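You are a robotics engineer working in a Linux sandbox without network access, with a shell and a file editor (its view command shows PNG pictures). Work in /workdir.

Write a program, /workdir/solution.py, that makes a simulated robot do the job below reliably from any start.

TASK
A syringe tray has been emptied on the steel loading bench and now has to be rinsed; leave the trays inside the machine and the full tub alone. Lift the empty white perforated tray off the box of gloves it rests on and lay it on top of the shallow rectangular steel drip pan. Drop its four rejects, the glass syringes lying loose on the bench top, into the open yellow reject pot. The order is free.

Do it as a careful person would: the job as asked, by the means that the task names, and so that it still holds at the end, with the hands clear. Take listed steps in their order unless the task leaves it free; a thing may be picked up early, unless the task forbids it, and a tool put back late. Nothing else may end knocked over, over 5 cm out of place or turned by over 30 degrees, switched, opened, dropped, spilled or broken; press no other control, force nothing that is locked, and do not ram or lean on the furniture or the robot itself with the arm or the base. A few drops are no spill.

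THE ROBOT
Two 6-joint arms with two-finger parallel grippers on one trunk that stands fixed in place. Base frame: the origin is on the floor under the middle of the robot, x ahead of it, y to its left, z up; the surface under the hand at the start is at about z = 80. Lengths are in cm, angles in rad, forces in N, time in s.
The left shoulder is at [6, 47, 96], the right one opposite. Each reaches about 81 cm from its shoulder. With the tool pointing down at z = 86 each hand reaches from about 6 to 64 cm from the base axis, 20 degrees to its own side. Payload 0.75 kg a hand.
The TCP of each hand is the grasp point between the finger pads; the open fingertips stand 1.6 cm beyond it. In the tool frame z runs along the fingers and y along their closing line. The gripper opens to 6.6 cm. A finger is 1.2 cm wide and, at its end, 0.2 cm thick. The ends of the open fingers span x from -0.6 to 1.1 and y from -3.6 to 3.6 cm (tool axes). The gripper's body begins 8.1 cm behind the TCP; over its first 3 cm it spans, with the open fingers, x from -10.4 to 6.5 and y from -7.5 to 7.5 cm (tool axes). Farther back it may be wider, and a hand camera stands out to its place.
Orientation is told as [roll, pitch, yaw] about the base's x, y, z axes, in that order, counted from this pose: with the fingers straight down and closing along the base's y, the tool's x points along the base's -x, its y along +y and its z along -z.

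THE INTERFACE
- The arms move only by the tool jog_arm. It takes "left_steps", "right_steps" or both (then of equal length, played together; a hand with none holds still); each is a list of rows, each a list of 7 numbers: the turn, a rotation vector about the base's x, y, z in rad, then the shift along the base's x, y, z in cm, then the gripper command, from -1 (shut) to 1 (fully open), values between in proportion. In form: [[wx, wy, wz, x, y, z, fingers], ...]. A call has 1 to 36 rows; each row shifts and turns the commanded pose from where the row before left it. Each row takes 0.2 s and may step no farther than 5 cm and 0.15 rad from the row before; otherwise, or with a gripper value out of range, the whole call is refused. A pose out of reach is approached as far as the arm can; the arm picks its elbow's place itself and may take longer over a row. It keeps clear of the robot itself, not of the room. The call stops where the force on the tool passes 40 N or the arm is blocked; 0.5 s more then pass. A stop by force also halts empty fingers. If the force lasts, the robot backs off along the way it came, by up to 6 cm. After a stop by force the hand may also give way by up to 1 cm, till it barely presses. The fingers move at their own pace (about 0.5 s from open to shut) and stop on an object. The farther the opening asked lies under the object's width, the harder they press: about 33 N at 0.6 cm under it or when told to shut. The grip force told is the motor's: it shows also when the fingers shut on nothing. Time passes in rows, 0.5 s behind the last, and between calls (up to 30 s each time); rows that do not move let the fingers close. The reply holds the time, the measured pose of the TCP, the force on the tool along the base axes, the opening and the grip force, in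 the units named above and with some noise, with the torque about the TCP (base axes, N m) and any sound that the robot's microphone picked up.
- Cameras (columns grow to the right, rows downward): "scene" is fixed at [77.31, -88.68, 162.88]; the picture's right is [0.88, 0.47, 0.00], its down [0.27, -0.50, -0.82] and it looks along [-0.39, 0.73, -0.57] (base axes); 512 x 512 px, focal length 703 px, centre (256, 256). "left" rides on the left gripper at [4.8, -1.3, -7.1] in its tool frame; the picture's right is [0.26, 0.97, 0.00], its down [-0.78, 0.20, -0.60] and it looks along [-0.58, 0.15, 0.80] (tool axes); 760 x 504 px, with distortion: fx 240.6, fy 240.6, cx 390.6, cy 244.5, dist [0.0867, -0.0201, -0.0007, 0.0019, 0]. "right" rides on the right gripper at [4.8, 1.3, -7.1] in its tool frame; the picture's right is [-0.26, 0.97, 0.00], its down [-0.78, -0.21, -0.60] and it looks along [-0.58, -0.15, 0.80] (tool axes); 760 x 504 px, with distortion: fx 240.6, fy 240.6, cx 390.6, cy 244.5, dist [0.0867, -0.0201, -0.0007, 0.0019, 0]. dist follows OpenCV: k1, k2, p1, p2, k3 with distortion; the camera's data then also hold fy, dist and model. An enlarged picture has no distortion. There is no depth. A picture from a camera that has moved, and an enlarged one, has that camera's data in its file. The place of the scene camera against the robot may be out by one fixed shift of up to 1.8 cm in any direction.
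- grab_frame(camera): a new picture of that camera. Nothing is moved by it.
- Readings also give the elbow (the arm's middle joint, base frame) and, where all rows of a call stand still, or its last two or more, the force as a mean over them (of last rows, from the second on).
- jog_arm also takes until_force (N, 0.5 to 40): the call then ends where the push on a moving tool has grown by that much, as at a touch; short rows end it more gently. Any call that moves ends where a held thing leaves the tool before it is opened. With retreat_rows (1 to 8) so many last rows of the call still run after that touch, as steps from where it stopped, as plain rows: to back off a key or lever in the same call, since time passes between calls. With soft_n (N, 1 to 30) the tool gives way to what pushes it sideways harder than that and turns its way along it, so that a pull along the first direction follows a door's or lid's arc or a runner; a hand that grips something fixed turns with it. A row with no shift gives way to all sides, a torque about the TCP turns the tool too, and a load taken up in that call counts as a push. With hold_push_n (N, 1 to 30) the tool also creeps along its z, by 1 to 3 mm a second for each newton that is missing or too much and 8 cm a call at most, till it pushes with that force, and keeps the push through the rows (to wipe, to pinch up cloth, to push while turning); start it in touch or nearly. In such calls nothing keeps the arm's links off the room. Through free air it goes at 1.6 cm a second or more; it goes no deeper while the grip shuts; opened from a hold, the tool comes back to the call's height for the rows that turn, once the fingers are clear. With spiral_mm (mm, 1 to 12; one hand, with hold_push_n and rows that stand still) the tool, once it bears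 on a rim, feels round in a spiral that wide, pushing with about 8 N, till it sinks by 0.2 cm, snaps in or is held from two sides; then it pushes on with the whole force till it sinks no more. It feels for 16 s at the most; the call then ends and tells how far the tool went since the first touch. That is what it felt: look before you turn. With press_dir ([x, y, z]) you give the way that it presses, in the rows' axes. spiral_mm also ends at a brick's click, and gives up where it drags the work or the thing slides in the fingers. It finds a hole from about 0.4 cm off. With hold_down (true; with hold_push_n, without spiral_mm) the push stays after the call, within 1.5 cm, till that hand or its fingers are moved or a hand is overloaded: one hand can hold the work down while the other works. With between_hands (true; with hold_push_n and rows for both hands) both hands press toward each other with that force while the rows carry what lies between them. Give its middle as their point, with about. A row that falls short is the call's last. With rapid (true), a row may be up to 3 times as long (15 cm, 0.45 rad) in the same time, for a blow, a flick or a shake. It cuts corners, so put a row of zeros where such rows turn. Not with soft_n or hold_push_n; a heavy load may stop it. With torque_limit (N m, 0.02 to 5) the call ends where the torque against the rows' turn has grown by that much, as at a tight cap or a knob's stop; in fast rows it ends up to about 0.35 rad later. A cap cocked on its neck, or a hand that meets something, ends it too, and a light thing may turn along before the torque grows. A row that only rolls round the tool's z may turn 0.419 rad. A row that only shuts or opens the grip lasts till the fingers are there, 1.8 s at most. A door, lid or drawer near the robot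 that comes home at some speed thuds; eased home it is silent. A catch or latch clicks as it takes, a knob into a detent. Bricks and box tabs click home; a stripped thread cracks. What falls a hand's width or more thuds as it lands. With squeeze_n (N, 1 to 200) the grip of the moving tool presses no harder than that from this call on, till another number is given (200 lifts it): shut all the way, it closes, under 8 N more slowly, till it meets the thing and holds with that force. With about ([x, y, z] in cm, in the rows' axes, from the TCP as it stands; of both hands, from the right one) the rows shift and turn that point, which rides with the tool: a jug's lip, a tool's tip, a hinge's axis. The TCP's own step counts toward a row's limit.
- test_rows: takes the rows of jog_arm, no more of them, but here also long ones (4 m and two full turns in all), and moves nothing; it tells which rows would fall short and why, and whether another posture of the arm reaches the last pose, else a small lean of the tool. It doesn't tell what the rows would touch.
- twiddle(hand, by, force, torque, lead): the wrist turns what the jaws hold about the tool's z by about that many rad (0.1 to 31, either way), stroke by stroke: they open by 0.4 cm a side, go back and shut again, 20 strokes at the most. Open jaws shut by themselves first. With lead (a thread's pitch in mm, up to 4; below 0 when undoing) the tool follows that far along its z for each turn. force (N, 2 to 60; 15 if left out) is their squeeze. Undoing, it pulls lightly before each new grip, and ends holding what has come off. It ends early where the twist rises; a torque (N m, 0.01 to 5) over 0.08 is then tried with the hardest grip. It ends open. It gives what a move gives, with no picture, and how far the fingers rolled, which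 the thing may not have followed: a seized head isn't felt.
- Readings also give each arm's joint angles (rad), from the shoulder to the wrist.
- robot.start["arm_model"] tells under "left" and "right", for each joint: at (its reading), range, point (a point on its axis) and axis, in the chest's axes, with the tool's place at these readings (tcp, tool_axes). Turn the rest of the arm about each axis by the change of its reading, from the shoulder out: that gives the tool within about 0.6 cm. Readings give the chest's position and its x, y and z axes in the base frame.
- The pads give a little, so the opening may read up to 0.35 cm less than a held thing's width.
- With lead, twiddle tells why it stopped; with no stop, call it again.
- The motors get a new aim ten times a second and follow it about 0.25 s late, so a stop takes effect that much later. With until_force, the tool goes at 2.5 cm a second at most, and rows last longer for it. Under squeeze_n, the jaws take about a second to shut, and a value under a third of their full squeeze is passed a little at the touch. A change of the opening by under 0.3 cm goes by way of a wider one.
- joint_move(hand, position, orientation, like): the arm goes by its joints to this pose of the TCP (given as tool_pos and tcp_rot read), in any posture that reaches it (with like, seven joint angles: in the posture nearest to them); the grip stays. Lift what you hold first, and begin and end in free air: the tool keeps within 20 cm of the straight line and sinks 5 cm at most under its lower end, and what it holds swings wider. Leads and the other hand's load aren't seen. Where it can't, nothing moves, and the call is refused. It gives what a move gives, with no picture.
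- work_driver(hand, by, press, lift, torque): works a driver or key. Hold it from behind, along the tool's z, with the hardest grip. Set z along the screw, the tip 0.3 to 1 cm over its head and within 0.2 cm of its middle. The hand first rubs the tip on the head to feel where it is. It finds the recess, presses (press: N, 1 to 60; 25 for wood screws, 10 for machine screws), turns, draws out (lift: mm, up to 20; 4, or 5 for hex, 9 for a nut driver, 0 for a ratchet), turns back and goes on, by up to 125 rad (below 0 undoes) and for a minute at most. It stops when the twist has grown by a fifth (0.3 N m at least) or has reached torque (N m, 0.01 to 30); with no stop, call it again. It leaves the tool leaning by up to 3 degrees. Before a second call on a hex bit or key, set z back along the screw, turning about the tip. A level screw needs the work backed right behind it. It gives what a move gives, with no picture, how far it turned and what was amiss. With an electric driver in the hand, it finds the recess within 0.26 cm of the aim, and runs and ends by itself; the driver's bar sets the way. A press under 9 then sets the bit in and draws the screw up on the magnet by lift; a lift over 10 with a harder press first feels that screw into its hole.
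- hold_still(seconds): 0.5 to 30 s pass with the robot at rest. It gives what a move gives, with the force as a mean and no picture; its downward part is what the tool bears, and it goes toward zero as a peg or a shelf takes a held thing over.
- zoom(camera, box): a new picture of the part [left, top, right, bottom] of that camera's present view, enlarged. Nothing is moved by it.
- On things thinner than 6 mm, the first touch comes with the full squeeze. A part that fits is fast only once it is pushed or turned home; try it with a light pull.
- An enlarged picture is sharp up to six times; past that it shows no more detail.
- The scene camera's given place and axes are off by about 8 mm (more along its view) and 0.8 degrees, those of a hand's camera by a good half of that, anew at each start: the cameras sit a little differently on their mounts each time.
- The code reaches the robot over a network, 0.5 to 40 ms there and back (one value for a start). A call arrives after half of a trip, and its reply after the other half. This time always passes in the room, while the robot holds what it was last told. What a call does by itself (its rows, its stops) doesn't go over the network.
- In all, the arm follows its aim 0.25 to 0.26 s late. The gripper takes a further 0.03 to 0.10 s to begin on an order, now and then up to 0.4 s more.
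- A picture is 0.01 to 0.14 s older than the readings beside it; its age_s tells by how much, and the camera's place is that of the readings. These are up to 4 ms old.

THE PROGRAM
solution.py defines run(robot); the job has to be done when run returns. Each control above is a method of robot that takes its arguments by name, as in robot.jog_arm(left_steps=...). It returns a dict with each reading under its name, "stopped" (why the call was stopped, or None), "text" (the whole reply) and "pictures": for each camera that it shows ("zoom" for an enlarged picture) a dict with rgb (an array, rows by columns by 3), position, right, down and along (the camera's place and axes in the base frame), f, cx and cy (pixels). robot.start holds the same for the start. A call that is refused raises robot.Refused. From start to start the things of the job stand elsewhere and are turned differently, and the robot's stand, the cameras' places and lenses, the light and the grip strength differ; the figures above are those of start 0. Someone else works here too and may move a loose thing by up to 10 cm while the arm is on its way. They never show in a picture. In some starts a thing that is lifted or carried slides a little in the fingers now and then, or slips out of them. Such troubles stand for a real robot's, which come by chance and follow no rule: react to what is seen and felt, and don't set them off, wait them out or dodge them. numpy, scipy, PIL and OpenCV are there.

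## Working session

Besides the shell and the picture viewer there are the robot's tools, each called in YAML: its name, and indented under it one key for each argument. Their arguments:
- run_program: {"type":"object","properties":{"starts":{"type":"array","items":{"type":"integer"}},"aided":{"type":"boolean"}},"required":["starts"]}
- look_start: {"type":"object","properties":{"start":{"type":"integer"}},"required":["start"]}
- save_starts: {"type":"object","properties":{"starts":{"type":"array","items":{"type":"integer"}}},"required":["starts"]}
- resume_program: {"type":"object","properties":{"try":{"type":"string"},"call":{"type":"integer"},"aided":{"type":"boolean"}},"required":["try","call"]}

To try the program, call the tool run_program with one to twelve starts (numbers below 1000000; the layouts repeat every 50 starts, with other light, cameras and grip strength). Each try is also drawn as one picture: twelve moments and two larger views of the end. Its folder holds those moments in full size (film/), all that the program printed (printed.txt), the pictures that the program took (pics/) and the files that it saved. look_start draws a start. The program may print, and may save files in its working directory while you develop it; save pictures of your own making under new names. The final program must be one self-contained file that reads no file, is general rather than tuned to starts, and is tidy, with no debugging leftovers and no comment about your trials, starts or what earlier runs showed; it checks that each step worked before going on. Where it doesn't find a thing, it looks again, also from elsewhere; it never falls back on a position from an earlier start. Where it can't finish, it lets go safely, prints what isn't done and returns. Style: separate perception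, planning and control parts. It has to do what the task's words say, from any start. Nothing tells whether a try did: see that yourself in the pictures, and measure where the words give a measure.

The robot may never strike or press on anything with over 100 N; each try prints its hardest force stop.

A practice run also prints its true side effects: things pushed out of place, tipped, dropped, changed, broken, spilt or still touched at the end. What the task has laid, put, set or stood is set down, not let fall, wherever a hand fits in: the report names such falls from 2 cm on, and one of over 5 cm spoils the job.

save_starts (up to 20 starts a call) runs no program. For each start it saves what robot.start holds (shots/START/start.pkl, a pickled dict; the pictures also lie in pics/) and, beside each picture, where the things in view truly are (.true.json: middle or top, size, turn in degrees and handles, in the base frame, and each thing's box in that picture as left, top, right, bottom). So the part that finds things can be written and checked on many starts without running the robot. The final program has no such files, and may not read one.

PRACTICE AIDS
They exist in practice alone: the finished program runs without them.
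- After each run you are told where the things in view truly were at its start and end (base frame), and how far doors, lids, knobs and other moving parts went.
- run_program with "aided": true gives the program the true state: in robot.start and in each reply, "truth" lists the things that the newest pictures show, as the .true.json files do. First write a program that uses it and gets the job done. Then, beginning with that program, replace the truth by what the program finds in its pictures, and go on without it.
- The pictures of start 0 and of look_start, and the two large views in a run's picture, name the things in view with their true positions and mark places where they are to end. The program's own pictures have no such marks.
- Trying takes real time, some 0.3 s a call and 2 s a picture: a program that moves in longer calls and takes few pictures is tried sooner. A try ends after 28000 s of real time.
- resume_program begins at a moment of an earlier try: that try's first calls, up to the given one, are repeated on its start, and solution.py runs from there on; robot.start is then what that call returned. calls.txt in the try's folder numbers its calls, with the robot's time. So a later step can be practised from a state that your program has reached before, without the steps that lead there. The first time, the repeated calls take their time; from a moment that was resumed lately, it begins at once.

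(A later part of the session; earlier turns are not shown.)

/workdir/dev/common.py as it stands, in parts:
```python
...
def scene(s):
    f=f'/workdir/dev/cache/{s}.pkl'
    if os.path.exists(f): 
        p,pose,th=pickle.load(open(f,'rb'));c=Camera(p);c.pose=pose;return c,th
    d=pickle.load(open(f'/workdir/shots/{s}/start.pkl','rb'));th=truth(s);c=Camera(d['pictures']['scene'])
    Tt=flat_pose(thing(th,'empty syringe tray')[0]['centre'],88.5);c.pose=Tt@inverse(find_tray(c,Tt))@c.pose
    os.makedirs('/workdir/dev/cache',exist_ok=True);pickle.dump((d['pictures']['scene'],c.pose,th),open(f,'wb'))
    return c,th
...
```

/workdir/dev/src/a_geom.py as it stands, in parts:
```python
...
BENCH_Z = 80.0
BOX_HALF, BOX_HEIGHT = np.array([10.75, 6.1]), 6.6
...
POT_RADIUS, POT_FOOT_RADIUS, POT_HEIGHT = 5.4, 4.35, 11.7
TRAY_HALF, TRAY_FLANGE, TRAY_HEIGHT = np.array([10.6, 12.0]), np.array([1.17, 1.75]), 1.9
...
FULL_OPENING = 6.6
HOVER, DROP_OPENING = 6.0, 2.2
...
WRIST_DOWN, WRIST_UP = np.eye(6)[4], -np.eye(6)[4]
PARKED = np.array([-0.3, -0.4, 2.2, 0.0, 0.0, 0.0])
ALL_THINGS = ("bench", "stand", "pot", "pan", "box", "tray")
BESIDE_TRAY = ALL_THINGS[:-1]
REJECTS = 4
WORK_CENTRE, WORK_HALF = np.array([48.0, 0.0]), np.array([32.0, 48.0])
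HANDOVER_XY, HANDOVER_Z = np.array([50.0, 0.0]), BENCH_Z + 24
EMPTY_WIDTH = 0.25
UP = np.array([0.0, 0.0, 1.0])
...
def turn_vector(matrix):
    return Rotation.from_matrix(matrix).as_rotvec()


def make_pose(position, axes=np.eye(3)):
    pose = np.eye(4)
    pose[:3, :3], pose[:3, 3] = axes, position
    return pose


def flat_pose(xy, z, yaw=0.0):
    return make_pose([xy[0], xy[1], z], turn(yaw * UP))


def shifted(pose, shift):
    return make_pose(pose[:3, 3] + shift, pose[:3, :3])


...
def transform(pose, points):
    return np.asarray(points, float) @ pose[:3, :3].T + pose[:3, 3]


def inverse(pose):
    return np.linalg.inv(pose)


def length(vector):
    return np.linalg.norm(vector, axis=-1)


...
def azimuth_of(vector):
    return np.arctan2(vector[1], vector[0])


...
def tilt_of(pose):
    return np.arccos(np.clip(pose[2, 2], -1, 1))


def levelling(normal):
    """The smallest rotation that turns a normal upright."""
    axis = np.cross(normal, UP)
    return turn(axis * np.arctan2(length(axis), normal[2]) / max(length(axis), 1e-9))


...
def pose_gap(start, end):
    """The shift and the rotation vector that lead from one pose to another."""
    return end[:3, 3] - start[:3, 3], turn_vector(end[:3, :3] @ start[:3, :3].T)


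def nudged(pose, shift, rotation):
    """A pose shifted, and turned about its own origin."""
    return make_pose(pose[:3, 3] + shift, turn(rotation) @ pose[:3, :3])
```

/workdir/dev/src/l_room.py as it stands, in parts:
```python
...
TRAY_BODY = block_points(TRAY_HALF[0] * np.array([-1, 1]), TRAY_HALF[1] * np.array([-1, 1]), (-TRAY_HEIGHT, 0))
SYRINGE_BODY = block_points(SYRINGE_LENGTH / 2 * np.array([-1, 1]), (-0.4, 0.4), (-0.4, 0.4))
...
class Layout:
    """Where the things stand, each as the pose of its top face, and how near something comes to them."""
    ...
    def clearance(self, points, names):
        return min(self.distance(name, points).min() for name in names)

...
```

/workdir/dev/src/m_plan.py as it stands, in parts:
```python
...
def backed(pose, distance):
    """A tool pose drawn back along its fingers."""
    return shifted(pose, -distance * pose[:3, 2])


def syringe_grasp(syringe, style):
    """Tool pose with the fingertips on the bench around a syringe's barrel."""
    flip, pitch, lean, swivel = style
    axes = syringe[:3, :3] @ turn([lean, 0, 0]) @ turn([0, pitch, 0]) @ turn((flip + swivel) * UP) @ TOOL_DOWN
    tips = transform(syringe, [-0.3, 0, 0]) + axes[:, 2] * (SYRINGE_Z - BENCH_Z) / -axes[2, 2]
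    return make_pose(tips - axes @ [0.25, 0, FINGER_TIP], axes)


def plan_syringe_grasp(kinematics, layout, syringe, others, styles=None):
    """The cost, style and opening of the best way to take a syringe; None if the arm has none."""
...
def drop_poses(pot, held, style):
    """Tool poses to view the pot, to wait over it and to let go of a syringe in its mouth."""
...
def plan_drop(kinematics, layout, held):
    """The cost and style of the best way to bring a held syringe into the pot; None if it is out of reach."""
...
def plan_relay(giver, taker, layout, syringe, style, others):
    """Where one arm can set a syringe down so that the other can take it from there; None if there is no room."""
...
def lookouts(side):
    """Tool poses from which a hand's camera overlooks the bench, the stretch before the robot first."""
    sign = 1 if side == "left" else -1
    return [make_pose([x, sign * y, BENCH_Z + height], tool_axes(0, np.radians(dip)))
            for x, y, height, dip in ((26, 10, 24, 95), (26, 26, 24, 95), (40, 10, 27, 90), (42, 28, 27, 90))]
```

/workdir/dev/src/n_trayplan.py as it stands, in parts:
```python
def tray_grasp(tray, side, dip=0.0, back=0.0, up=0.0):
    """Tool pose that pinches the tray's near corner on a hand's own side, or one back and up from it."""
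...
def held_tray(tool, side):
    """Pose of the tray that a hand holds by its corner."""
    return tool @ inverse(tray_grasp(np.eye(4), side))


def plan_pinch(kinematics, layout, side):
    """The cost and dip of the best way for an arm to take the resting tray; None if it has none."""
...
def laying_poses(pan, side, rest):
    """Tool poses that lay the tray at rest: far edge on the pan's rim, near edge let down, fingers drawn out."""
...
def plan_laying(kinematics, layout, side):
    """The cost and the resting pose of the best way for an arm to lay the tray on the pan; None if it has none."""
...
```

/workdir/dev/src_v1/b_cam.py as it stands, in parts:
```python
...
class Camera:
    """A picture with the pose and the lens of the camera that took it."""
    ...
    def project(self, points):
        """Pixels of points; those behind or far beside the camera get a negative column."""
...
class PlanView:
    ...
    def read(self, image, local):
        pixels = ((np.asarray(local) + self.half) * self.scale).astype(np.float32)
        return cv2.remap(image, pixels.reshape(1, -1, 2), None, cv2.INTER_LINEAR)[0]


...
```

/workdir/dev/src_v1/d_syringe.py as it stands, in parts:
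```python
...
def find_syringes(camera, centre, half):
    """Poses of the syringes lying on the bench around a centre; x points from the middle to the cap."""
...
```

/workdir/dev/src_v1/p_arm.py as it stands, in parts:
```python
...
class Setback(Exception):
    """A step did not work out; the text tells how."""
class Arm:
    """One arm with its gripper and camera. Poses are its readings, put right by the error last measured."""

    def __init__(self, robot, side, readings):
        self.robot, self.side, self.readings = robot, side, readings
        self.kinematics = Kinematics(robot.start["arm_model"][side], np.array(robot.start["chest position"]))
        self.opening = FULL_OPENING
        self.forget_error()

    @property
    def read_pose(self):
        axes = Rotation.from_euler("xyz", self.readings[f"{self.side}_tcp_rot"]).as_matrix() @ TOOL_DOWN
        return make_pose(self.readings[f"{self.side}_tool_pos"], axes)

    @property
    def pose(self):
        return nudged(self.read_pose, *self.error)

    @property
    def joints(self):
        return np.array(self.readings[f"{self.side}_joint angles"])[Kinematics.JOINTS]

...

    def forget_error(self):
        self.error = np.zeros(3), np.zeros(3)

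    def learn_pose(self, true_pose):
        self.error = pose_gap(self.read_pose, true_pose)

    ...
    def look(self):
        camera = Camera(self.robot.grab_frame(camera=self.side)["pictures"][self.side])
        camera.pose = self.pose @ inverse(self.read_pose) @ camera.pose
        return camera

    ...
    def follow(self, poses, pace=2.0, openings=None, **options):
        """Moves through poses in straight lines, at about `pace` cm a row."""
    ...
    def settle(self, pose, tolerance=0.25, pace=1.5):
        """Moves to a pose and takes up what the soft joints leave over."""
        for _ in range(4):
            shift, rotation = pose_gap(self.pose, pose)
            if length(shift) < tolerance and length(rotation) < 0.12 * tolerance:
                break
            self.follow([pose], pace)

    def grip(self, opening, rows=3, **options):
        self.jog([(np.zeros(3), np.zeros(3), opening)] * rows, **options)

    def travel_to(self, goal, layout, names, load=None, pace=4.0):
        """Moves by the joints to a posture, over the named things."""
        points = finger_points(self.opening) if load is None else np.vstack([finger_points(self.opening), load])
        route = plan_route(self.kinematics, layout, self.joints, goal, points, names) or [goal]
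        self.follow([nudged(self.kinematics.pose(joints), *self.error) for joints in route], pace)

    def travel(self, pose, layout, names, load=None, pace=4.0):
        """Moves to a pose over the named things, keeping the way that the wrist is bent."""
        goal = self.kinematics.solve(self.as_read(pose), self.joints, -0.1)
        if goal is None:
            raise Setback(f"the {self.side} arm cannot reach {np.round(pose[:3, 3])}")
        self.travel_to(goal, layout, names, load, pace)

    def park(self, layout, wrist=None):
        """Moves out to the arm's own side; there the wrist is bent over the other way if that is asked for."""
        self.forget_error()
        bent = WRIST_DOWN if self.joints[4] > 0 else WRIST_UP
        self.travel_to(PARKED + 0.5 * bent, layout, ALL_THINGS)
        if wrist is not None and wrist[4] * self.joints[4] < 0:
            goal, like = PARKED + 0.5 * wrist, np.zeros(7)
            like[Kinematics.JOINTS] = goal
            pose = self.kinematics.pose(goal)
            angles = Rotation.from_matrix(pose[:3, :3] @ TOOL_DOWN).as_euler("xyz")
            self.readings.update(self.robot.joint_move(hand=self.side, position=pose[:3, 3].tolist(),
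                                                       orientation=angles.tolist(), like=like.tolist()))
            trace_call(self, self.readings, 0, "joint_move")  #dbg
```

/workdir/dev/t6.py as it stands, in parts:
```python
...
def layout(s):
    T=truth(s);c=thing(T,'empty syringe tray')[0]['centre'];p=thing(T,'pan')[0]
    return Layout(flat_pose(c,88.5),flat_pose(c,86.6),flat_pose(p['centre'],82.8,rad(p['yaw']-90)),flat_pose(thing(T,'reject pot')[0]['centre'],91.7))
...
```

```bash
cd /workdir/dev; cat >> src/n_trayplan.py <<'E'
def plan_tray_move(arms, layout):
    """The side that takes the tray, its dip, and the side that lays it; None if the arms cannot do it."""
    pinches = {side: plan_pinch(kinematics, layout, side) for side, kinematics in arms.items()}
    layings = {side: plan_laying(kinematics, layout, side) for side, kinematics in arms.items()}
    options = [(pinches[a][0] + layings[b][0] + (a != b), a, pinches[a][1], b)
               for a in arms for b in arms if pinches[a] and layings[b]]
    return min(options)[1:] if options else None


E
cat > src/q_place.py <<'E'
class Workplace:
    """The arms, the fixed camera and what is known of the things on the bench."""

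    def __init__(self, robot):
        self.robot = robot
        readings = dict(robot.start)
        self.arms = {side: Arm(robot, side, readings) for side in ("right", "left")}
        self.layout = Layout()
        self.scene = Camera(robot.start["pictures"]["scene"])
        self.scene_fix = np.eye(4)

    def other(self, arm):
        return self.arms["left" if arm.side == "right" else "right"]

    def overview(self, centre=None, radius=0):
        """A picture from the fixed camera, whole or enlarged around a point."""
        if centre is None:
            camera = Camera(self.robot.grab_frame(camera="scene")["pictures"]["scene"])
        else:
            seen_at = transform(inverse(self.scene_fix), centre)
            half = radius * self.scene.focal[0] / length(seen_at - self.scene.pose[:3, 3])
            half = int(min(half, self.scene.size.min() / 2 - 1))
            col, row = np.clip(self.scene.project(seen_at), half, self.scene.size - 1 - half).astype(int).tolist()
            box = [col - half, row - half, col + half, row + half]
            camera = Camera(self.robot.zoom(camera="scene", box=box)["pictures"]["zoom"])
        camera.pose = self.scene_fix @ camera.pose
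        return camera

    def hand_views(self):
        """Pictures of the bench from one place after another, by each hand that is free, with that arm."""
        for arm in self.arms.values():
            if arm.gripping:
                continue
            if not self.other(arm).gripping:
                self.other(arm).park(self.layout)
            if arm.joints[4] < 0:
                arm.park(self.layout, WRIST_DOWN)
            for pose in lookouts(arm.side):
                arm.forget_error()
                arm.opening = FULL_OPENING
                arm.travel(pose, self.layout, ALL_THINGS)
                yield arm, arm.look()

    def search(self, name, finder):
        """What a finder sees in the fixed camera, there with the arms out of the way, or else from the hands."""
        def cameras():
            yield self.overview()
            for arm in self.arms.values():
                if not arm.gripping:
                    arm.park(self.layout)
            yield self.overview()
            yield from (camera for _, camera in self.hand_views())

        for camera in cameras():
            found = finder(camera)
            show(name, found)  #dbg
            if found is not None:
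                return found
        raise Setback(f"the {name} is nowhere to be seen")

    def find_tray(self):
        guess = flat_pose(WORK_CENTRE, BENCH_Z + BOX_HEIGHT + TRAY_HEIGHT)
        tray = self.search("tray", lambda camera: find_tray(camera, guess, WORK_HALF))
        closer = find_tray(self.overview(tray[:3, 3], 18), tray)
        self.layout.tray = tray if closer is None else closer
        return closer is not None

    def find_pan(self):
        self.layout.pan = self.search("pan", lambda camera: find_pan(camera, WORK_CENTRE, WORK_HALF - 8, self.layout.tray))

    def find_pot(self):
        self.layout.pot = self.search("pot", lambda camera: find_pot(camera, float(camera.dist.any())))

    def pot_has_moved(self):
        """Follows the pot in the fixed camera."""
        pot, before = find_pot(self.overview()), self.layout.pot
        show("pot", pot)  #dbg
        if pot is None or (before is not None and length(pot[:3, 3] - before[:3, 3]) < 1.5):
            return False
        self.layout.pot = pot
        return True

    def survey_tray(self):
        """Finds the tray on its box; that it lies level at a known height puts the fixed camera right."""
        in_fixed_camera = self.find_tray()
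        seen = self.layout.tray
        level = make_pose(np.r_[seen[:2, 3], BENCH_Z + BOX_HEIGHT + TRAY_HEIGHT], levelling(seen[:3, 2]) @ seen[:3, :3])
        if in_fixed_camera:
            self.scene_fix = level @ inverse(seen) @ self.scene_fix
        self.layout.tray, self.layout.box = level, shifted(level, -TRAY_HEIGHT * UP)

    def attempt(self, step, *args):
        """Runs a step; where it does not work out, tells why and returns None."""
        try:
            return step(*args)
        except (Setback, self.robot.Refused) as setback:
            print(f"Setback: {setback}")
            return None


E
cat > src/r_syringes.py <<'E'
class SyringeJob:
    """Brings the loose syringes from the bench into the reject pot."""

    def __init__(self, place):
        self.place, self.layout = place, place.layout
        self.done = 0
        self.failures = []
        self.holder = self.held = self.origin = None

    def run(self):
        """Returns what is left undone."""
        for _ in range(4 * REJECTS):
            if self.done == REJECTS:
                break
            outcome = self.place.attempt(self.next_step)
            if outcome is False:
                break
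            if outcome is None:
                self.place.attempt(self.back_off)
        if self.holder is not None:
            self.place.attempt(self.put_down, self.origin)
        return [] if self.done == REJECTS else [f"{REJECTS - self.done} of the syringes did not get into the pot"]

    def next_step(self):
        """Brings one syringe into the pot, or nearer to it; False if none is left on the bench."""
        if self.holder is None:
            syringes = self.survey()
            if not syringes:
                return False
            relay = self.take_one(syringes)
            if relay is not None:
                self.put_down(relay)
                return True
        self.drop()
        return True

    def back_off(self):
        for arm in self.place.arms.values():
            arm.rise_to(BENCH_Z + POT_HEIGHT + 6)

    def failures_at(self, syringe):
        return sum(length(syringe[:3, 3] - spot) < 2.5 for spot in self.failures)

    def survey(self):
        """The loose syringes in the first view that shows any."""
        for arm, camera in self.place.hand_views():
            if self.layout.pot is None:
                self.place.find_pot()
                return self.survey()
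            self.place.pot_has_moved()
            pot = find_pot(camera, 1.0)
            show("pot in survey", pot)  #dbg
            if pot is not None and length(pot[:2, 3] - self.layout.pot[:2, 3]) < 4:
                camera.pose = shifted(camera.pose, (self.layout.pot - pot)[:3, 3] * [1, 1, 0])
            syringes = [syringe for syringe in find_syringes(camera, arm.pose[:2, 3] + [4, 0], (16, 22))
                        if self.layout.clearance(syringe[None, :3, 3], ("pot", "box")) > 0 and self.failures_at(syringe) < 3]
            if syringes:
                return syringes
        return []

    def choose(self, syringes):
        """The arm, syringe, style and opening to go on with, and a spot for the other arm if this one cannot reach the pot."""
        options = []
        for arm in self.place.arms.values():
            for syringe in syringes:
                others = [other for other in syringes if other is not syringe]
                grasp = plan_syringe_grasp(arm.kinematics, self.layout, syringe, others)
                if grasp is not None:
                    options.append((grasp[0] + 2 * self.failures_at(syringe), arm, syringe, *grasp[1:], others))
            options.sort(key=lambda option: option[0])
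            for cost, arm, syringe, style, opening, _ in options:
                if cost < 3 and plan_drop(arm.kinematics, self.layout, inverse(syringe_grasp(syringe, style)) @ syringe):
                    return arm, syringe, style, opening, None
        for _, arm, syringe, style, opening, others in options:
            if plan_drop(arm.kinematics, self.layout, inverse(syringe_grasp(syringe, style)) @ syringe):
                return arm, syringe, style, opening, None
            spot = plan_relay(arm.kinematics, self.place.other(arm).kinematics, self.layout, syringe, style, others)
            if spot is not None:
                return arm, syringe, style, opening, spot
        self.failures += [syringe[:3, 3] for syringe in syringes]
        raise Setback("no arm can get at the syringes in view")

    def sight(self, arm, syringe):
        """The syringe as the hand's camera sees it now, pointing the same way as before."""
        near = find_syringes(arm.look(), syringe[:3, 3], 8)
        found = min(near, key=lambda pose: length(pose[:3, 3] - syringe[:3, 3]), default=None)
        if found is None or length(found[:3, 3] - syringe[:3, 3]) > 3.5 or abs(found[:3, 0] @ syringe[:3, 0]) < 0.93:
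            raise Setback("the syringe is not where it was seen")
        return found @ flat_pose([0, 0], 0, np.pi * (found[:3, 0] @ syringe[:3, 0] < 0))

    def take_one(self, syringes):
        """Picks up a syringe; returns the spot where it is to be left for the other arm, if any."""
        arm, syringe, style, opening, relay = self.choose(syringes)
        print("   take", arm.side, syringe[:2, 3], np.degrees(style), opening, None if relay is None else relay[:2, 3])  #dbg
        self.failures.append(syringe[:3, 3])
        self.place.other(arm).park(self.layout)
        if arm.joints[4] < 0:
            arm.park(self.layout, WRIST_DOWN)
        arm.forget_error()
        arm.opening = opening
        arm.travel(backed(syringe_grasp(syringe, style), HOVER), self.layout, ALL_THINGS)
        if self.place.pot_has_moved():
            raise Setback("the pot has been moved")
        for height in (2.0, 0.8):
            syringe = self.sight(arm, syringe)
            arm.settle(backed(syringe_grasp(syringe, style), height), 0.3)
        arm.grip(opening, 9, hold_push_n=3)
        arm.look()  #dbg
        arm.grip(1.6, 4, hold_push_n=3)
        arm.grip(0, 6, squeeze_n=15)
        self.holder, self.origin = arm, syringe
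        self.held = inverse(syringe_grasp(syringe, style)) @ syringe
        self.grasp_z = arm.pose[2, 3]
        self.check_hold()
        arm.follow([backed(arm.pose, HOVER)], 1.5)
        arm.look()  #dbg
        self.check_hold()
        self.failures.pop()
        return relay

    def check_hold(self):
        if self.holder.width < EMPTY_WIDTH:
            arm, self.holder = self.holder, None
            arm.grip(DROP_OPENING)
            raise Setback("there is no syringe between the fingers")

    def put_down(self, spot):
        """Lays the held syringe on the bench."""
        arm = self.holder
        arm.forget_error()
        rest = spot @ inverse(self.held)
        rest[2, 3] = self.grasp_z
        arm.travel(backed(rest, HOVER), self.layout, ALL_THINGS, transform(self.held, SYRINGE_BODY), 2.5)
        arm.settle(backed(rest, 1.0), 0.3)
        arm.grip(0, 9, hold_push_n=2)
        arm.grip(DROP_OPENING, 4)
        self.holder = None
        arm.follow([backed(arm.pose, HOVER)], 1.5)

    def pot_in_hand_view(self, arm):
        """Corrects the arm's pose by the pot as its camera sees it; False if the pot is not where it was."""
        pot = find_pot(arm.look(), 1.0)
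        show("pot in hand", pot)  #dbg
        if self.place.pot_has_moved():
            return False
        if pot is not None and length(pot[:3, 3] - self.layout.pot[:3, 3]) > 4.5:
            self.layout.pot = flat_pose(pot[:2, 3], BENCH_Z + POT_HEIGHT)
            return False
        if pot is not None:
            arm.learn_pose(shifted(arm.pose, (self.layout.pot - pot)[:3, 3]))
        return pot is not None or None

    def drop(self):
        """Carries the held syringe over the pot and lets go of it there."""
        arm = self.holder
        self.check_hold()
        arm.forget_error()
        plan = plan_drop(arm.kinematics, self.layout, self.held)
        if plan is None:
            self.put_down(self.origin)
            raise Setback(f"the pot is out of the {arm.side} arm's reach")
        print("   drop", plan)  #dbg
        view, above, release = drop_poses(self.layout.pot, self.held, plan[1])
        arm.rise_to(BENCH_Z + POT_HEIGHT + 5)
        arm.travel(view, self.layout, ALL_THINGS, transform(self.held, SYRINGE_BODY), 3)
        self.check_hold()
        seen = self.pot_in_hand_view(arm)
        if seen is None:
            self.place.find_pot()
        if not seen:
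            raise Setback("the pot is not where it was seen")
        arm.settle(above, 0.4)
        if self.pot_in_hand_view(arm) is False:
            raise Setback("the pot has been moved")
        arm.settle(release, 0.4)
        self.place.overview(release[:3, 3], 15)  #dbg
        self.check_hold()
        arm.grip(DROP_OPENING, 4)
        self.holder = None
        self.done += 1
        arm.follow([above, view], 2.5)


E
cat > src/s_tray.py <<'E'
class TrayJob:
    """Brings the tray from its box onto the drip pan."""

    def __init__(self, place):
        self.place, self.layout = place, place.layout
        self.holder = None

    def run(self):
        """Returns what is left undone."""
        for _ in range(5):
            if self.place.attempt(self.next_step):
                return []
        return ["the tray does not lie on the drip pan"]

    def next_step(self):
        """Carries on from wherever the tray is; True once it lies on the pan."""
        if self.holder is None:
            self.pick()
        self.track()
        plans = {side: plan_laying(arm.kinematics, self.layout, side) for side, arm in self.place.arms.items()}
        costs = {side: plan[0] + (side != self.holder.side) for side, plan in plans.items() if plan}
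        if not costs:
            raise Setback("no arm can reach the pan with the tray")
        side = min(costs, key=costs.get)
        if side != self.holder.side:
            self.hand_over()
        self.lay(plans[side][1])
        return self.lies_on_pan()

    def sight(self, guess):
        """The tray as the fixed camera sees it near a guess; None if it does not."""
        tray = find_tray(self.place.overview(guess[:3, 3], 20), guess)
        show("scene tray", tray)  #dbg
        return tray

    def track(self):
        """Checks the hold on the tray and corrects the holding arm's pose by where the tray is seen."""
        arm = self.holder
        if arm.width < EMPTY_WIDTH:
            self.holder = None
            arm.grip(FULL_OPENING)
            raise Setback("the tray is not between the fingers")
        seen = self.sight(held_tray(arm.pose, arm.side))
        if seen is not None:
            arm.learn_pose(tray_grasp(seen, arm.side))
            print('      err', arm.error[0], np.degrees(arm.error[1]))  #dbg
        self.layout.tray = held_tray(arm.pose, arm.side)

    def pinch(self, arm, dip):
        """Closes a hand on the corner of the tray, after a look at it with the hand's camera."""
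        tray = self.layout.tray
        arm.forget_error()
        arm.opening = FULL_OPENING
        for up in (7.5, 10):
            arm.travel(tray_grasp(tray, arm.side, dip, 8, up), self.layout, ALL_THINGS)
            now = self.sight(tray)
            if self.place.pot_has_moved() or (now is not None and length(now[:3, 3] - tray[:3, 3]) > 1.5):
                raise Setback("things have been moved")
            seen = find_tray(arm.look(), tray)
            show("hand tray", seen)  #dbg
            if seen is not None and length(seen[:3, 3] - tray[:3, 3]) < 6:
                arm.learn_pose(tray @ inverse(seen) @ arm.pose)
                print('      err', arm.error[0], np.degrees(arm.error[1]))  #dbg
                break
        else:
            raise Setback(f"the {arm.side} hand's camera does not see the tray")
        arm.settle(tray_grasp(tray, arm.side, dip, 7.5), 0.4)
        arm.follow([tray_grasp(tray, arm.side, dip, 3)], 1.2)
        arm.settle(tray_grasp(tray, arm.side, dip), 0.3, 1)
        arm.look()  #dbg
        arm.grip(0, 4, squeeze_n=200)
        if arm.width < 0.6 * TRAY_HEIGHT:
            arm.grip(FULL_OPENING)
            arm.follow([backed(arm.pose, 8)], 1.5)
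            raise Setback("the fingers missed the tray")

    def pick(self):
        for arm in self.place.arms.values():
            arm.park(self.layout)
        self.place.find_tray()
        self.place.find_pan()
        self.place.pot_has_moved()
        plan = plan_tray_move({side: arm.kinematics for side, arm in self.place.arms.items()}, self.layout)
        print("   tray plan", plan)  #dbg
        if plan is None:
            raise Setback("the arms cannot get at the tray and the pan")
        arm, dip, tray = self.place.arms[plan[0]], plan[1], self.layout.tray
        arm.park(self.layout, WRIST_UP)
        self.pinch(arm, dip)
        self.holder = arm
        arm.follow([tray_grasp(shifted(tray, 4 * UP), arm.side, dip), tray_grasp(shifted(tray, 8 * UP), arm.side),
                    tray_grasp(shifted(tray, 12 * UP), arm.side)], 1.2)
        self.track()
        arm.settle(tray_grasp(flat_pose(tray[:2, 3], HANDOVER_Z, azimuth_of(tray[:3, 0])), arm.side), 1)

    def carry(self, tray):
        """Brings the held tray to a pose."""
        arm = self.holder
        load = transform(held_tray(np.eye(4), arm.side), TRAY_BODY)
        arm.travel(tray_grasp(tray, arm.side), self.layout, BESIDE_TRAY, load, 2.5)
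        self.track()

    def hand_over(self):
        giver, taker = self.holder, self.place.other(self.holder)
        taker.park(self.layout, WRIST_UP)
        giver.follow([tray_grasp(flat_pose(HANDOVER_XY, HANDOVER_Z), giver.side)], 2)
        self.track()
        self.pinch(taker, 0.0)
        self.holder = taker
        giver.grip(FULL_OPENING, 4)
        giver.follow([backed(giver.pose, 8)], 1.5)
        giver.park(self.layout)
        self.track()

    def lay(self, rest):
        """Lowers the tray onto the pan, lets its near edge down and draws the fingers out."""
        arm = self.holder
        touch, release, clear = laying_poses(self.layout.pan, arm.side, rest)
        show("rest", rest)  #dbg
        self.carry(held_tray(shifted(touch, 11 * UP), arm.side))
        for height in (4, 1.5, 0.2):
            for name, camera in (("hand", arm.look()), ("scene", self.place.overview())):  #dbg
                show(name + " pan", find_pan(camera, self.layout.pan[:3, 3], (12, 12), self.layout.tray))  #dbg
            arm.follow([shifted(touch, height * UP)], 1)
            self.track()
        shift, rotation = pose_gap(touch, release)
        self.holder = None
        for shares in np.arange(1, 10).reshape(3, 3) / 9:
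            arm.follow([nudged(touch, share * shift, share * rotation) for share in shares], 0.6,
                       TRAY_HEIGHT + shares * (FULL_OPENING - TRAY_HEIGHT))
        arm.settle(release, 0.3)
        self.sight(rest)  #dbg
        arm.follow([clear], 0.8)
        self.layout.tray = rest
        arm.follow([shifted(clear, 6 * UP)], 2)
        arm.park(self.layout)

    def lies_on_pan(self):
        self.place.find_tray()
        tray, pan = self.layout.tray, self.layout.pan
        show("final tray", tray)  #dbg
        offset = tray[:3, 3] - pan[:3, 3] - TRAY_HEIGHT * UP
        return length(offset[:2]) < 4 and abs(offset[2]) < 0.8 and tilt_of(tray) < 0.06


def run(robot):
    place = Workplace(robot)
    for step in (place.survey_tray, place.find_pan, place.find_pot):
        place.attempt(step)
    undone = SyringeJob(place).run() + TrayJob(place).run()
    for arm in place.arms.values():
        place.attempt(arm.park, place.layout)
    print("Not done: " + "; ".join(undone) if undone else "Done.")
E
rm src/r_job.py
python3 - <<'E'
def sub(f,a,b,c=1):
    s=open(f).read(); assert a in s,(f,a); open(f,'w').write(s.replace(a,b,c))
f='/workdir/dev/src/p_arm.py'
sub(f,'''    def forget_error(self):''','''    @property
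    def gripping(self):
        return self.opening == 0

    def forget_error(self):''')
sub(f,'''    def travel_to(self''','''    def rise_to(self, height):
        """Moves straight up to a height, if the tool is lower."""
        if self.pose[2, 3] < height - 1:
            self.follow([shifted(self.pose, (height - self.pose[2, 3]) * UP)], 2.5)

    def travel_to(self''')
sub(f,'''        self.travel_to(PARKED + 0.5 * bent, layout, ALL_THINGS)
''','''        if np.abs(PARKED + 0.5 * bent - self.joints).max() > 0.2:
            self.travel_to(PARKED + 0.5 * bent, layout, ALL_THINGS)
''')
open('/workdir/dev/src/x_debug.py','a').write('''
def show(tag, T):
    print('     ', tag, None if T is None else (T[:3, 3], np.degrees(turn_vector(T[:3, :3])).round(1)))
''')
E
cat src/x_debug.py; ./build.sh
```

```text
np.set_printoptions(precision=2, suppress=True, linewidth=170)
def trace_call(arm, reply, n, options):
    extra = [l for l in reply['text'].split('\n') if not l.startswith(('left_', 'right_', 'clock', 'chest')) and 'joints allow' not in l and l.strip()]
    print(f"   {arm.side[0]} t={reply['clock']} n={n} {options or ''} p={arm.read_pose[:3, 3]} w={arm.width} gf={reply[arm.side + '_grasp_force']} F={np.array(reply[arm.side + '_wrist_force']).round(0)} q={arm.joints}", extra or '')

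def show(tag, T):
    print('     ', tag, None if T is None else (T[:3, 3], np.degrees(turn_vector(T[:3, :3])).round(1)))
1375 ../solution.py
```

run_program:
  starts: [0,1,3,4]

```text
start 0: the program ran to its end; ended at 272 s after 177 calls; force stops 0; side effects: none; picture: runs/013_start0/film.png
truly, at the start (base frame, cm): empty syringe tray middle [52.0, 23.0, 87.5], turned -90.0 degrees; steel drip pan middle [44.8, -12.3, 81.4], turned -110.0 degrees; sound sample syringe middle [25.9, -3.0, 80.5], turned -90.0 degrees; reject pot middle [33.5, 15.3, 85.9], turned -10.0 degrees; sound sample syringe middle [25.9, -8.0, 80.5], turned -90.0 degrees; sound sample syringe middle [25.9, -13.0, 80.5], turned -90.0 degrees; cracked sample syringe middle [25.9, -18.0, 80.5], turned -90.0 degrees; tip cap middle [22.5, -13.0, 80.4], turned -90.0 degrees; tip cap middle [22.5, -8.0, 80.4], turned -90.0 degrees; tip cap middle [22.5, -18.0, 80.4], turned -90.0 degrees; tip cap middle [22.5, -3.0, 80.4], turned -90.0 degrees; box of nitrile gloves middle [52.0, 23.0, 83.3], turned 0.0 degrees
truly, at the end (base frame, cm): empty syringe tray middle [44.7, -12.6, 83.7], turned -73.0 degrees; steel drip pan middle [44.8, -12.3, 81.4], turned -110.0 degrees; reject pot middle [33.6, 15.4, 85.9], turned -9.0 degrees; sponge middle [51.0, 50.0, 81.6]; magnifying glass middle [51.5, 69.5, 80.9], turned -85.0 degrees
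truly, parts that move: tare button slides from 0 (shut) to 2 (open) mm: -0 at the start, -0 to -0 on the way, -0 at the end; right bench drawer slides from 0 (shut) to 340 (open) mm: 0 at the start, 0 to 0 on the way, 0 at the end
ray([ 0.5,  0.2, -0.7]))
      err [ 2.12 -1.43  0.53] [ 3.76  2.54 -3.5 ]
      rest (array([ 45.71, -13.05,  84.7 ]), array([ 0.,  0., 16.]))
   r t=241.7 n=20  p=[ 38.77 -21.8   98.12] w=1.68 gf=33.0 F=[12.  6. -1.] q=[ 0.27  0.05  2.4  -1.18 -0.99  2.16] 
      scene tray (array([ 45.41, -11.71,  98.05]), array([-8. ,  5.7, 16.9]))
      err [ 1.63 -0.92  1.05] [ 4.01  1.89 -3.22]
      hand pan (array([ 45.11, -12.93,  82.8 ]), array([  0. ,   0. , 161.6]))
      scene pan (array([ 46.03, -12.27,  82.8 ]), array([  0.,   0., 160.]))
   r t=245.4 n=9  p=[ 39.07 -22.55  92.11] w=1.68 gf=33.6 F=[4. 3. 7.] q=[ 0.25  0.26  2.44 -1.07 -1.1   1.9 ] 
      scene tray (array([ 46.2 , -12.73,  91.72]), array([-9.5,  4.5, 15.7]))
      err [ 1.87 -1.07  0.86] [ 3.31  1.62 -4.11]
      hand pan None
      scene pan None
   r t=248.2 n=5  p=[ 38.82 -22.53  88.7 ] w=1.68 gf=32.6 F=[-1. -2.  6.] q=[ 0.25  0.37  2.44 -1.02 -1.15  1.82] 
      scene tray (array([ 46.15, -12.8 ,  87.98]), array([-9.4,  6.6, 15.1]))
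      err [ 1.99 -1.08  0.76] [ 3.    1.44 -4.4 ]
      hand pan None
      scene pan None
   r t=250.7 n=3  p=[ 38.58 -22.33  87.58] w=1.68 gf=33.3 F=[-9. -1.  8.] q=[ 0.25  0.42  2.43 -1.03 -1.18  1.78] 
      scene tray (array([ 45.77, -12.56,  86.91]), array([-9.5,  6.2, 16. ]))
      err [ 2.02 -1.13  0.77] [ 2.74  1.37 -4.53]
   r t=252.9 n=7  p=[ 38.77 -22.18  85.98] w=3.5 gf=0.2 F=[-6. -4.  0.] q=[ 0.27  0.43  2.41 -1.05 -1.09  1.82] 
   r t=254.8 n=7  p=[ 38.73 -22.03  84.32] w=5.02 gf=0.4 F=[-6. -3. -8.] q=[ 0.29  0.43  2.4  -1.04 -0.98  1.84] 
   r t=256.8 n=7  p=[ 39.06 -21.76  83.9 ] w=6.6 gf=0.3 F=[-4. -3. -9.] q=[ 0.32  0.4   2.37 -1.09 -0.87  1.91] 
      scene tray (array([ 45.81, -12.44,  84.7 ]), array([ 0. ,  0. , 16.1]))
   r t=259.6 n=10  p=[ 36.5  -27.7   85.57] w=6.6 gf=0.0 F=[ 10.   5. -10.] q=[ 0.12  0.28  2.52 -1.25 -0.95  1.88] 
   r t=261.0 n=4  p=[ 35.84 -27.98  91.21] w=6.6 gf=0.0 F=[ 5.  1. -9.] q=[ 0.11  0.04  2.53 -1.44 -0.91  2.16] 
   r t=269.0 n=36  p=[ 47.76 -58.91 122.74] w=6.6 gf=0.1 F=[  0.  -1. -11.] q=[-0.3  -0.36  2.2  -0.1  -0.51  0.1 ] 
   r t=270.0 n=2  p=[ 47.31 -59.66 123.51] w=6.6 gf=0.0 F=[  2.  -0. -10.] q=[-0.31 -0.37  2.19 -0.05 -0.5   0.04] 
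      tray (array([ 45.84, -12.48,  84.7 ]), array([ 0. , -0. , 16.4]))
      final tray (array([ 45.85, -12.5 ,  84.7 ]), array([ 0. ,  0. , 16.4]))
   l t=272.3 n=5  p=[ 46.29  59.49 124.97] w=6.56 gf=0.1 F=[1. 1. 8.] q=[-0.3  -0.41  2.19  0.   -0.49  0.  ] 
Done.

start 1: the program ran to its end; ended at 244 s after 160 calls; force stops 0; side effects: none; picture: runs/013_start1/film.png
truly, at the start (base frame, cm): empty syringe tray middle [52.0, 18.0, 87.5], turned -90.0 degrees; steel drip pan middle [44.0, -18.1, 81.4], turned 15.0 degrees; sound sample syringe middle [25.9, -8.0, 80.5], turned -90.0 degrees; reject pot middle [33.3, 14.6, 85.9], turned 171.0 degrees; sound sample syringe middle [25.9, -13.0, 80.5], turned -90.0 degrees; sound sample syringe middle [25.9, -18.0, 80.5], turned -90.0 degrees; cracked sample syringe middle [25.9, -23.0, 80.5], turned -90.0 degrees; tip cap middle [22.5, -23.0, 80.4], turned -90.0 degrees; tip cap middle [22.5, -8.0, 80.4], turned -90.0 degrees; tip cap middle [22.5, -18.0, 80.4], turned -90.0 degrees; tip cap middle [22.5, -13.0, 80.4], turned -90.0 degrees; box of nitrile gloves middle [52.0, 18.0, 83.3], turned 0.0 degrees
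truly, at the end (base frame, cm): empty syringe tray middle [44.2, -17.6, 83.7], turned -54.0 degrees; steel drip pan middle [44.0, -18.1, 81.4], turned 15.0 degrees; sound sample syringe middle [33.2, 15.8, 82.2], turned 22.0 degrees; reject pot middle [33.4, 14.7, 85.9], turned 171.0 degrees; sound sample syringe middle [35.1, 13.9, 80.9], turned 61.0 degrees; sound sample syringe middle [34.0, 15.3, 81.4], turned -46.0 degrees; cracked sample syringe middle [32.6, 15.4, 80.9], turned -85.0 degrees; magnifying glass middle [51.5, 64.5, 80.9], turned -85.0 degrees; sponge middle [51.0, 45.0, 81.6]; batch card middle [63.0, 67.0, 80.0], turned -86.0 degrees; wiping cloth middle [57.8, 86.8, 80.1]; ink pad middle [78.5, 64.0, 80.8], turned -90.0 degrees; tare button middle [69.4, 34.2, 81.9], slid to -0.0 (shut 0.0, open 0.2)
truly, parts that move: right bench drawer slides from 0 (shut) to 340 (open) mm: 0 at the start, 0 to 0 on the way, 0 at the end; tare button slides from 0 (shut) to 2 (open) mm: -0 at the start, -0 to -0 on the way, -0 at the end
.16]
   r t=202.1 n=7  p=[ 43.69   9.93 102.66] w=1.65 gf=33.5 F=[  2.   4. -10.] q=[ 1.03  0.61  1.46  0.33 -0.51  1.23] 
      scene tray (array([ 53.16,  19.38, 103.67]), array([-0.3,  0.1, -0.5]))
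      err [1.38 0.44 0.12] [ 2.13  2.09 -1.91]
      rest (array([ 44.78, -16.83,  84.7 ]), array([ 0.,  0., 36.]))
   r t=211.9 n=36  p=[ 42.44 -28.9  101.77] w=1.65 gf=33.5 F=[12.  1. -8.] q=[-0.04  0.22  2.05 -1.67 -1.48  2.44] 
      scene tray (array([ 43.03, -16.25, 101.89]), array([-5.5,  4.3, 40.3]))
      err [0.35 0.51 0.55] [1.38 2.06 2.03]
      hand pan None
      scene pan (array([ 44.77, -16.86,  82.8 ]), array([  0.,   0., 104.]))
   r t=217.4 n=12  p=[ 42.93 -29.01  92.85] w=1.65 gf=33.0 F=[-0. -2.  5.] q=[-0.04  0.39  2.13 -1.62 -1.35  2.13] 
      scene tray (array([ 44.6 , -16.49,  91.88]), array([-11. ,   3.2,  35.7]))
      err [0.48 0.52 0.44] [1.1  2.35 1.44]
      hand pan None
      scene pan None
   r t=220.8 n=5  p=[ 42.91 -28.77  88.73] w=1.65 gf=32.4 F=[-10.  -1.   6.] q=[-0.03  0.52  2.13 -1.59 -1.34  2.05] 
      scene tray (array([ 44.66, -16.27,  87.77]), array([-10.3,   4.8,  35.6]))
      err [0.54 0.5  0.45] [1.01 2.34 1.34]
      hand pan None
      scene pan None
   r t=223.6 n=3  p=[ 43.21 -28.76  87.78] w=1.65 gf=32.7 F=[-9. -0.  5.] q=[-0.03  0.55  2.11 -1.58 -1.34  2.03] 
      scene tray (array([ 44.95, -16.27,  86.78]), array([-10.3,   4.8,  35.6]))
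      err [0.54 0.48 0.41] [1.01 2.33 1.25]
   r t=225.8 n=7  p=[ 43.25 -28.58  86.36] w=3.49 gf=0.1 F=[-0. -2.  0.] q=[-0.02  0.55  2.1  -1.61 -1.27  2.03] 
   r t=228.0 n=8  p=[ 43.06 -28.31  84.52] w=5.0 gf=0.1 F=[ 12.  -1. -11.] q=[ 0.01  0.55  2.1  -1.65 -1.17  2.08] 
   r t=229.9 n=7  p=[ 43.13 -28.12  84.23] w=6.56 gf=0.0 F=[  7.  -1. -10.] q=[ 0.04  0.51  2.11 -1.68 -1.09  2.12] 
      scene tray (array([ 44.85, -16.48,  84.66]), array([ 0. , -0. , 35.7]))
   r t=232.8 n=10  p=[ 42.57 -34.81  85.54] w=6.56 gf=0.2 F=[  6.   0. -11.] q=[-0.16  0.47  2.12 -1.85 -1.19  2.13] 
   r t=234.1 n=4  p=[ 42.69 -35.09  91.42] w=6.56 gf=0.0 F=[ 4.  1. -9.] q=[-0.17  0.3   2.11 -1.91 -1.24  2.29] 
   r t=242.1 n=36  p=[ 49.2  -58.21 123.59] w=6.56 gf=0.1 F=[13. -4.  0.] q=[-0.3  -0.31  2.15 -0.19 -0.53  0.18] 
   r t=243.4 n=4  p=[ 47.48 -59.67 124.7 ] w=6.56 gf=0.1 F=[12. -5.  1.] q=[-0.3  -0.37  2.16 -0.03 -0.48 -0.  ] 
      tray (array([ 44.84, -16.47,  84.67]), array([ 0.1, -0.1, 35.7]))
      final tray (array([ 44.86, -16.48,  84.66]), array([ 0.1, -0. , 35.7]))
Done.

start 3: the program ran to its end; ended at 309 s after 181 calls; force stops 0; side effects: none; picture: runs/013_start3/film.png
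truly, at the start (base frame, cm): empty syringe tray middle [57.0, 28.0, 87.5], turned -90.0 degrees; steel drip pan middle [60.2, -12.8, 81.4], turned 48.0 degrees; sound sample syringe middle [30.9, 2.0, 80.5], turned -90.0 degrees; reject pot middle [35.9, 27.4, 85.9], turned 120.0 degrees; sound sample syringe middle [30.9, -3.0, 80.5], turned -90.0 degrees; sound sample syringe middle [30.9, -8.0, 80.5], turned -90.0 degrees; cracked sample syringe middle [30.9, -13.0, 80.5], turned -90.0 degrees; tip cap middle [27.5, -13.0, 80.4], turned -90.0 degrees; tip cap middle [27.5, -8.0, 80.4], turned -90.0 degrees; tip cap middle [27.5, -3.0, 80.4], turned -90.0 degrees; tip cap middle [27.5, 2.0, 80.4], turned -90.0 degrees; magnifying glass middle [56.5, 74.5, 80.9], turned -85.0 degrees; sponge middle [56.0, 55.0, 81.6]; left bench drawer middle [42.8, 74.0, 67.3], slid to 0.0 (shut 0.0, open 34.0)
truly, at the end (base frame, cm): empty syringe tray middle [60.8, -12.4, 83.7], turned -74.0 degrees; steel drip pan middle [60.2, -12.8, 81.4], turned 48.0 degrees; reject pot middle [35.9, 27.4, 85.9], turned 120.0 degrees; sponge middle [56.0, 55.0, 81.6]
truly, parts that move: left bench drawer slides from 0 (shut) to 340 (open) mm: 0 at the start, 0 to 0 on the way, 0 at the end; right bench drawer slides from 0 (shut) to 340 (open) mm: 0 at the start, 0 to 0 on the way, 0 at the end; tare button slides from 0 (shut) to 2 (open) mm: -0 at the start, -0 to -0 on the way, -0 at the end
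 -1.23  2.22] 
      scene tray (array([ 56.41,  28.64, 103.74]), array([0.2, 0.4, 0.2]))
      err [-0.86 -0.7  -0.85] [ 3.66  1.35 -3.4 ]
      rest (array([ 59.33, -11.84,  84.7 ]), array([ 0.,  0., 16.]))
   l t=279.8 n=36  p=[ 50.72  -4.76 100.27] w=1.68 gf=32.6 F=[-11.  15.   0.] q=[ 1.    0.67  1.35  1.04 -0.57  0.64] 
   l t=280.5 n=1  p=[ 50.75  -4.81 100.25] w=1.68 gf=33.5 F=[-9. 14.  1.] q=[ 1.    0.67  1.35  1.05 -0.57  0.64] 
      scene tray (array([ 59.43, -11.6 , 100.11]), array([ 7.7,  2.7, 17.4]))
      err [-1.7  -0.5   0.38] [ 2.27 -1.39 -2.38]
      hand pan None
      scene pan (array([ 59.44, -11.9 ,  82.8 ]), array([  0. ,   0. , 138.9]))
   l t=284.2 n=10  p=[50.75 -5.24 91.67] w=1.68 gf=32.5 F=[-3.  3.  3.] q=[ 0.99  0.81  1.36  0.89 -0.57  0.9 ] 
      scene tray (array([ 59.09, -12.43,  90.4 ]), array([ 7.5,  8.6, 15.2]))
      err [-1.74 -0.56  0.18] [ 2.21 -1.1  -2.94]
      hand pan None
      scene pan None
   l t=287.3 n=4  p=[51.24 -4.88 88.82] w=1.68 gf=33.0 F=[-10.  13.   7.] q=[ 0.98  0.87  1.35  0.84 -0.6   0.96] 
      scene tray (array([ 59.57, -12.05,  87.48]), array([ 7.6,  8.9, 15.4]))
      err [-1.77 -0.59  0.18] [ 2.26 -1.   -3.07]
      hand pan None
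      scene pan None
   l t=290.2 n=3  p=[51.67 -4.96 87.83] w=1.68 gf=32.9 F=[-9. 14.  6.] q=[ 0.98  0.9   1.32  0.84 -0.62  0.97] 
      scene tray (array([ 60.08, -12.01,  86.57]), array([ 7.1,  8.8, 16.3]))
      err [-1.79 -0.62  0.18] [ 2.2  -0.96 -3.11]
   l t=292.4 n=7  p=[51.57 -5.07 86.88] w=3.47 gf=0.6 F=[-10.  14.   5.] q=[ 0.98  0.91  1.31  0.94 -0.56  0.87] 
   l t=294.5 n=8  p=[51.63 -5.43 85.56] w=5.02 gf=0.1 F=[-10.  12.   5.] q=[ 0.97  0.92  1.26  1.13 -0.45  0.68] 
   l t=296.4 n=7  p=[51.97 -5.35 84.52] w=6.6 gf=0.0 F=[-11.  13.   6.] q=[ 0.96  0.93  1.21  1.4  -0.39  0.42] 
      scene tray (array([ 59.91, -11.91,  84.66]), array([ 0. ,  0. , 16.1]))
   l t=299.1 n=10  p=[46.28 -1.42 83.88] w=6.6 gf=0.0 F=[  8. -11. -11.] q=[ 1.01  0.76  1.57  1.09 -0.48  0.8 ] 
   l t=300.6 n=5  p=[46.21 -1.64 91.43] w=6.6 gf=0.1 F=[-0.  1. -9.] q=[ 1.01  0.61  1.57  1.36 -0.44  0.5 ] 
   l t=306.6 n=27  p=[ 47.09  59.19 126.83] w=6.6 gf=0.0 F=[12.  2.  3.] q=[-0.33 -0.41  2.1  -0.24 -0.36  0.25] 
      tray (array([ 59.9 , -11.86,  84.7 ]), array([ 0.1,  0. , 16.1]))
      final tray (array([ 59.91, -11.91,  84.66]), array([ 0. ,  0. , 16.1]))
   l t=309.0 n=6  p=[ 46.23  59.65 124.51] w=6.6 gf=0.0 F=[8. 4. 5.] q=[-0.3  -0.41  2.2  -0.   -0.49 -0.  ] 
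Done.

start 4: the program ran to its end; ended at 415 s after 252 calls; force stops 0; side effects: none; picture: runs/013_start4/film.png
truly, at the start (base frame, cm): empty syringe tray middle [57.0, 23.0, 87.5], turned -90.0 degrees; steel drip pan middle [60.2, -7.5, 81.4], turned -82.0 degrees; sound sample syringe middle [30.9, -3.0, 80.5], turned -90.0 degrees; reject pot middle [32.6, 20.4, 85.9], turned -172.0 degrees; sound sample syringe middle [30.9, -8.0, 80.5], turned -90.0 degrees; sound sample syringe middle [30.9, -13.0, 80.5], turned -90.0 degrees; cracked sample syringe middle [30.9, -18.0, 80.5], turned -90.0 degrees; tip cap middle [27.5, -18.0, 80.4], turned -90.0 degrees; tip cap middle [27.5, -13.0, 80.4], turned -90.0 degrees; tip cap middle [27.5, -8.0, 80.4], turned -90.0 degrees; tip cap middle [27.5, -3.0, 80.4], turned -90.0 degrees; magnifying glass middle [56.5, 69.5, 80.9], turned -85.0 degrees; sponge middle [56.0, 50.0, 81.6]; right bench drawer middle [42.8, -19.8, 67.3], slid to 0.0 (shut 0.0, open 34.0)
truly, at the end (base frame, cm): empty syringe tray middle [59.8, -8.1, 83.7], turned -94.0 degrees; steel drip pan middle [60.2, -7.5, 81.4], turned -82.0 degrees; reject pot middle [32.6, 20.5, 85.9], turned -172.0 degrees; sponge middle [56.0, 50.0, 81.6]; magnifying glass middle [56.5, 69.5, 80.9], turned -85.0 degrees; batch card middle [68.0, 72.0, 80.0], turned -86.0 degrees; tare button middle [74.4, 39.2, 81.9], slid to -0.0 (shut 0.0, open 0.2); box of nitrile gloves middle [57.0, 23.0, 83.3], turned 0.0 degrees
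truly, parts that move: right bench drawer slides from 0 (shut) to 340 (open) mm: 0 at the start, 0 to 0 on the way, 0 at the end; tare button slides from 0 (shut) to 2 (open) mm: -0 at the start, -0 to -0 on the way, -0 at the end; left bench drawer slides from 0 (shut) to 340 (open) mm: 0 at the start, 0 to 0 on the way, 0 at the end
   0.11]
   r t=378.5 n=7  p=[ 49.76  13.87 103.18] w=1.66 gf=32.7 F=[  0.  -1. -10.] q=[ 0.98  0.84  1.01  0.46 -0.31  1.16] 
      scene tray (array([ 58.03,  21.64, 104.06]), array([-0.1, -0.1, -0.3]))
      err [ 0.21 -1.27 -0.08] [-1.24 -1.78 -0.18]
      rest (array([ 59.73, -10.22,  84.7 ]), array([ 0.,  0., -4.]))
   r t=384.2 n=19  p=[ 51.11 -17.22 102.28] w=1.66 gf=33.0 F=[14.  9. -5.] q=[ 0.47  0.19  2.05 -0.59 -0.58  2.08] 
      scene tray (array([ 59.5 ,  -9.6 , 101.08]), array([-6.1,  7.9, -2.9]))
      err [-0.06 -1.03 -0.07] [-1.22 -1.    1.22]
      hand pan (array([60.37, -9.53, 82.8 ]), array([0. , 0. , 8.8]))
      scene pan (array([60.78, -9.11, 82.8 ]), array([0. , 0. , 8.1]))
   r t=388.9 n=11  p=[ 51.25 -17.42  94.23] w=1.66 gf=33.2 F=[-0. -2.  4.] q=[ 0.47  0.39  2.11 -0.4  -0.81  1.83] 
      scene tray (array([ 59.87, -10.01,  93.31]), array([-6.7,  6. , -4. ]))
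      err [-0.01 -1.09  0.04] [-1.01 -0.95  1.06]
      hand pan (array([ 62.27, -11.34,  82.8 ]), array([  0. ,   0. , 101.2]))
      scene pan None
   r t=392.7 n=6  p=[ 51.38 -17.37  89.65] w=1.66 gf=32.2 F=[-9. -6.  5.] q=[ 0.48  0.5   2.1  -0.37 -0.85  1.79] 
      scene tray (array([ 59.98, -10.03,  88.2 ]), array([-8.1,  8.3, -4.2]))
      err [-0.03 -1.08  0.06] [-0.98 -0.94  1.18]
      hand pan None
      scene pan None
   r t=395.9 n=3  p=[ 51.54 -17.06  88.68] w=1.66 gf=32.8 F=[-9. -5.  7.] q=[ 0.48  0.54  2.08 -0.37 -0.88  1.78] 
      scene tray (array([60.08, -9.65, 87.33]), array([-8.1,  7.8, -3.7]))
      err [-0.02 -1.1   0.07] [-0.93 -0.88  1.12]
   r t=398.2 n=7  p=[ 51.65 -17.09  87.26] w=3.46 gf=0.6 F=[-10.  -5.   3.] q=[ 0.48  0.55  2.07 -0.38 -0.81  1.78] 
   r t=400.3 n=8  p=[ 51.79 -16.9   85.74] w=5.01 gf=0.5 F=[-10.  -5.   3.] q=[ 0.49  0.55  2.03 -0.42 -0.67  1.83] 
   r t=402.2 n=7  p=[ 52.1  -16.73  84.8 ] w=6.62 gf=0.1 F=[-10.  -7.   5.] q=[ 0.49  0.55  2.   -0.47 -0.56  1.87] 
      scene tray (array([60.25, -9.9 , 84.66]), array([ 0. , -0. , -3.7]))
   r t=405.1 n=10  p=[ 47.01 -21.63  84.7 ] w=6.62 gf=0.1 F=[10.  6. -9.] q=[ 0.43  0.43  2.25 -0.5  -0.68  1.85] 
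   r t=406.7 n=5  p=[ 47.03 -21.66  91.57] w=6.62 gf=0.0 F=[ -1.  -1. -11.] q=[ 0.43  0.22  2.25 -0.66 -0.52  2.04] 
   r t=414.3 n=35  p=[ 47.61 -59.52 124.68] w=6.62 gf=0.1 F=[ 2. -2. -9.] q=[-0.32 -0.37  2.15 -0.15 -0.44  0.13] 
      tray (array([60.23, -9.88, 84.68]), array([ 0. , -0. , -3.7]))
      final tray (array([60.25, -9.9 , 84.67]), array([ 0. , -0. , -3.7]))
Done.
```

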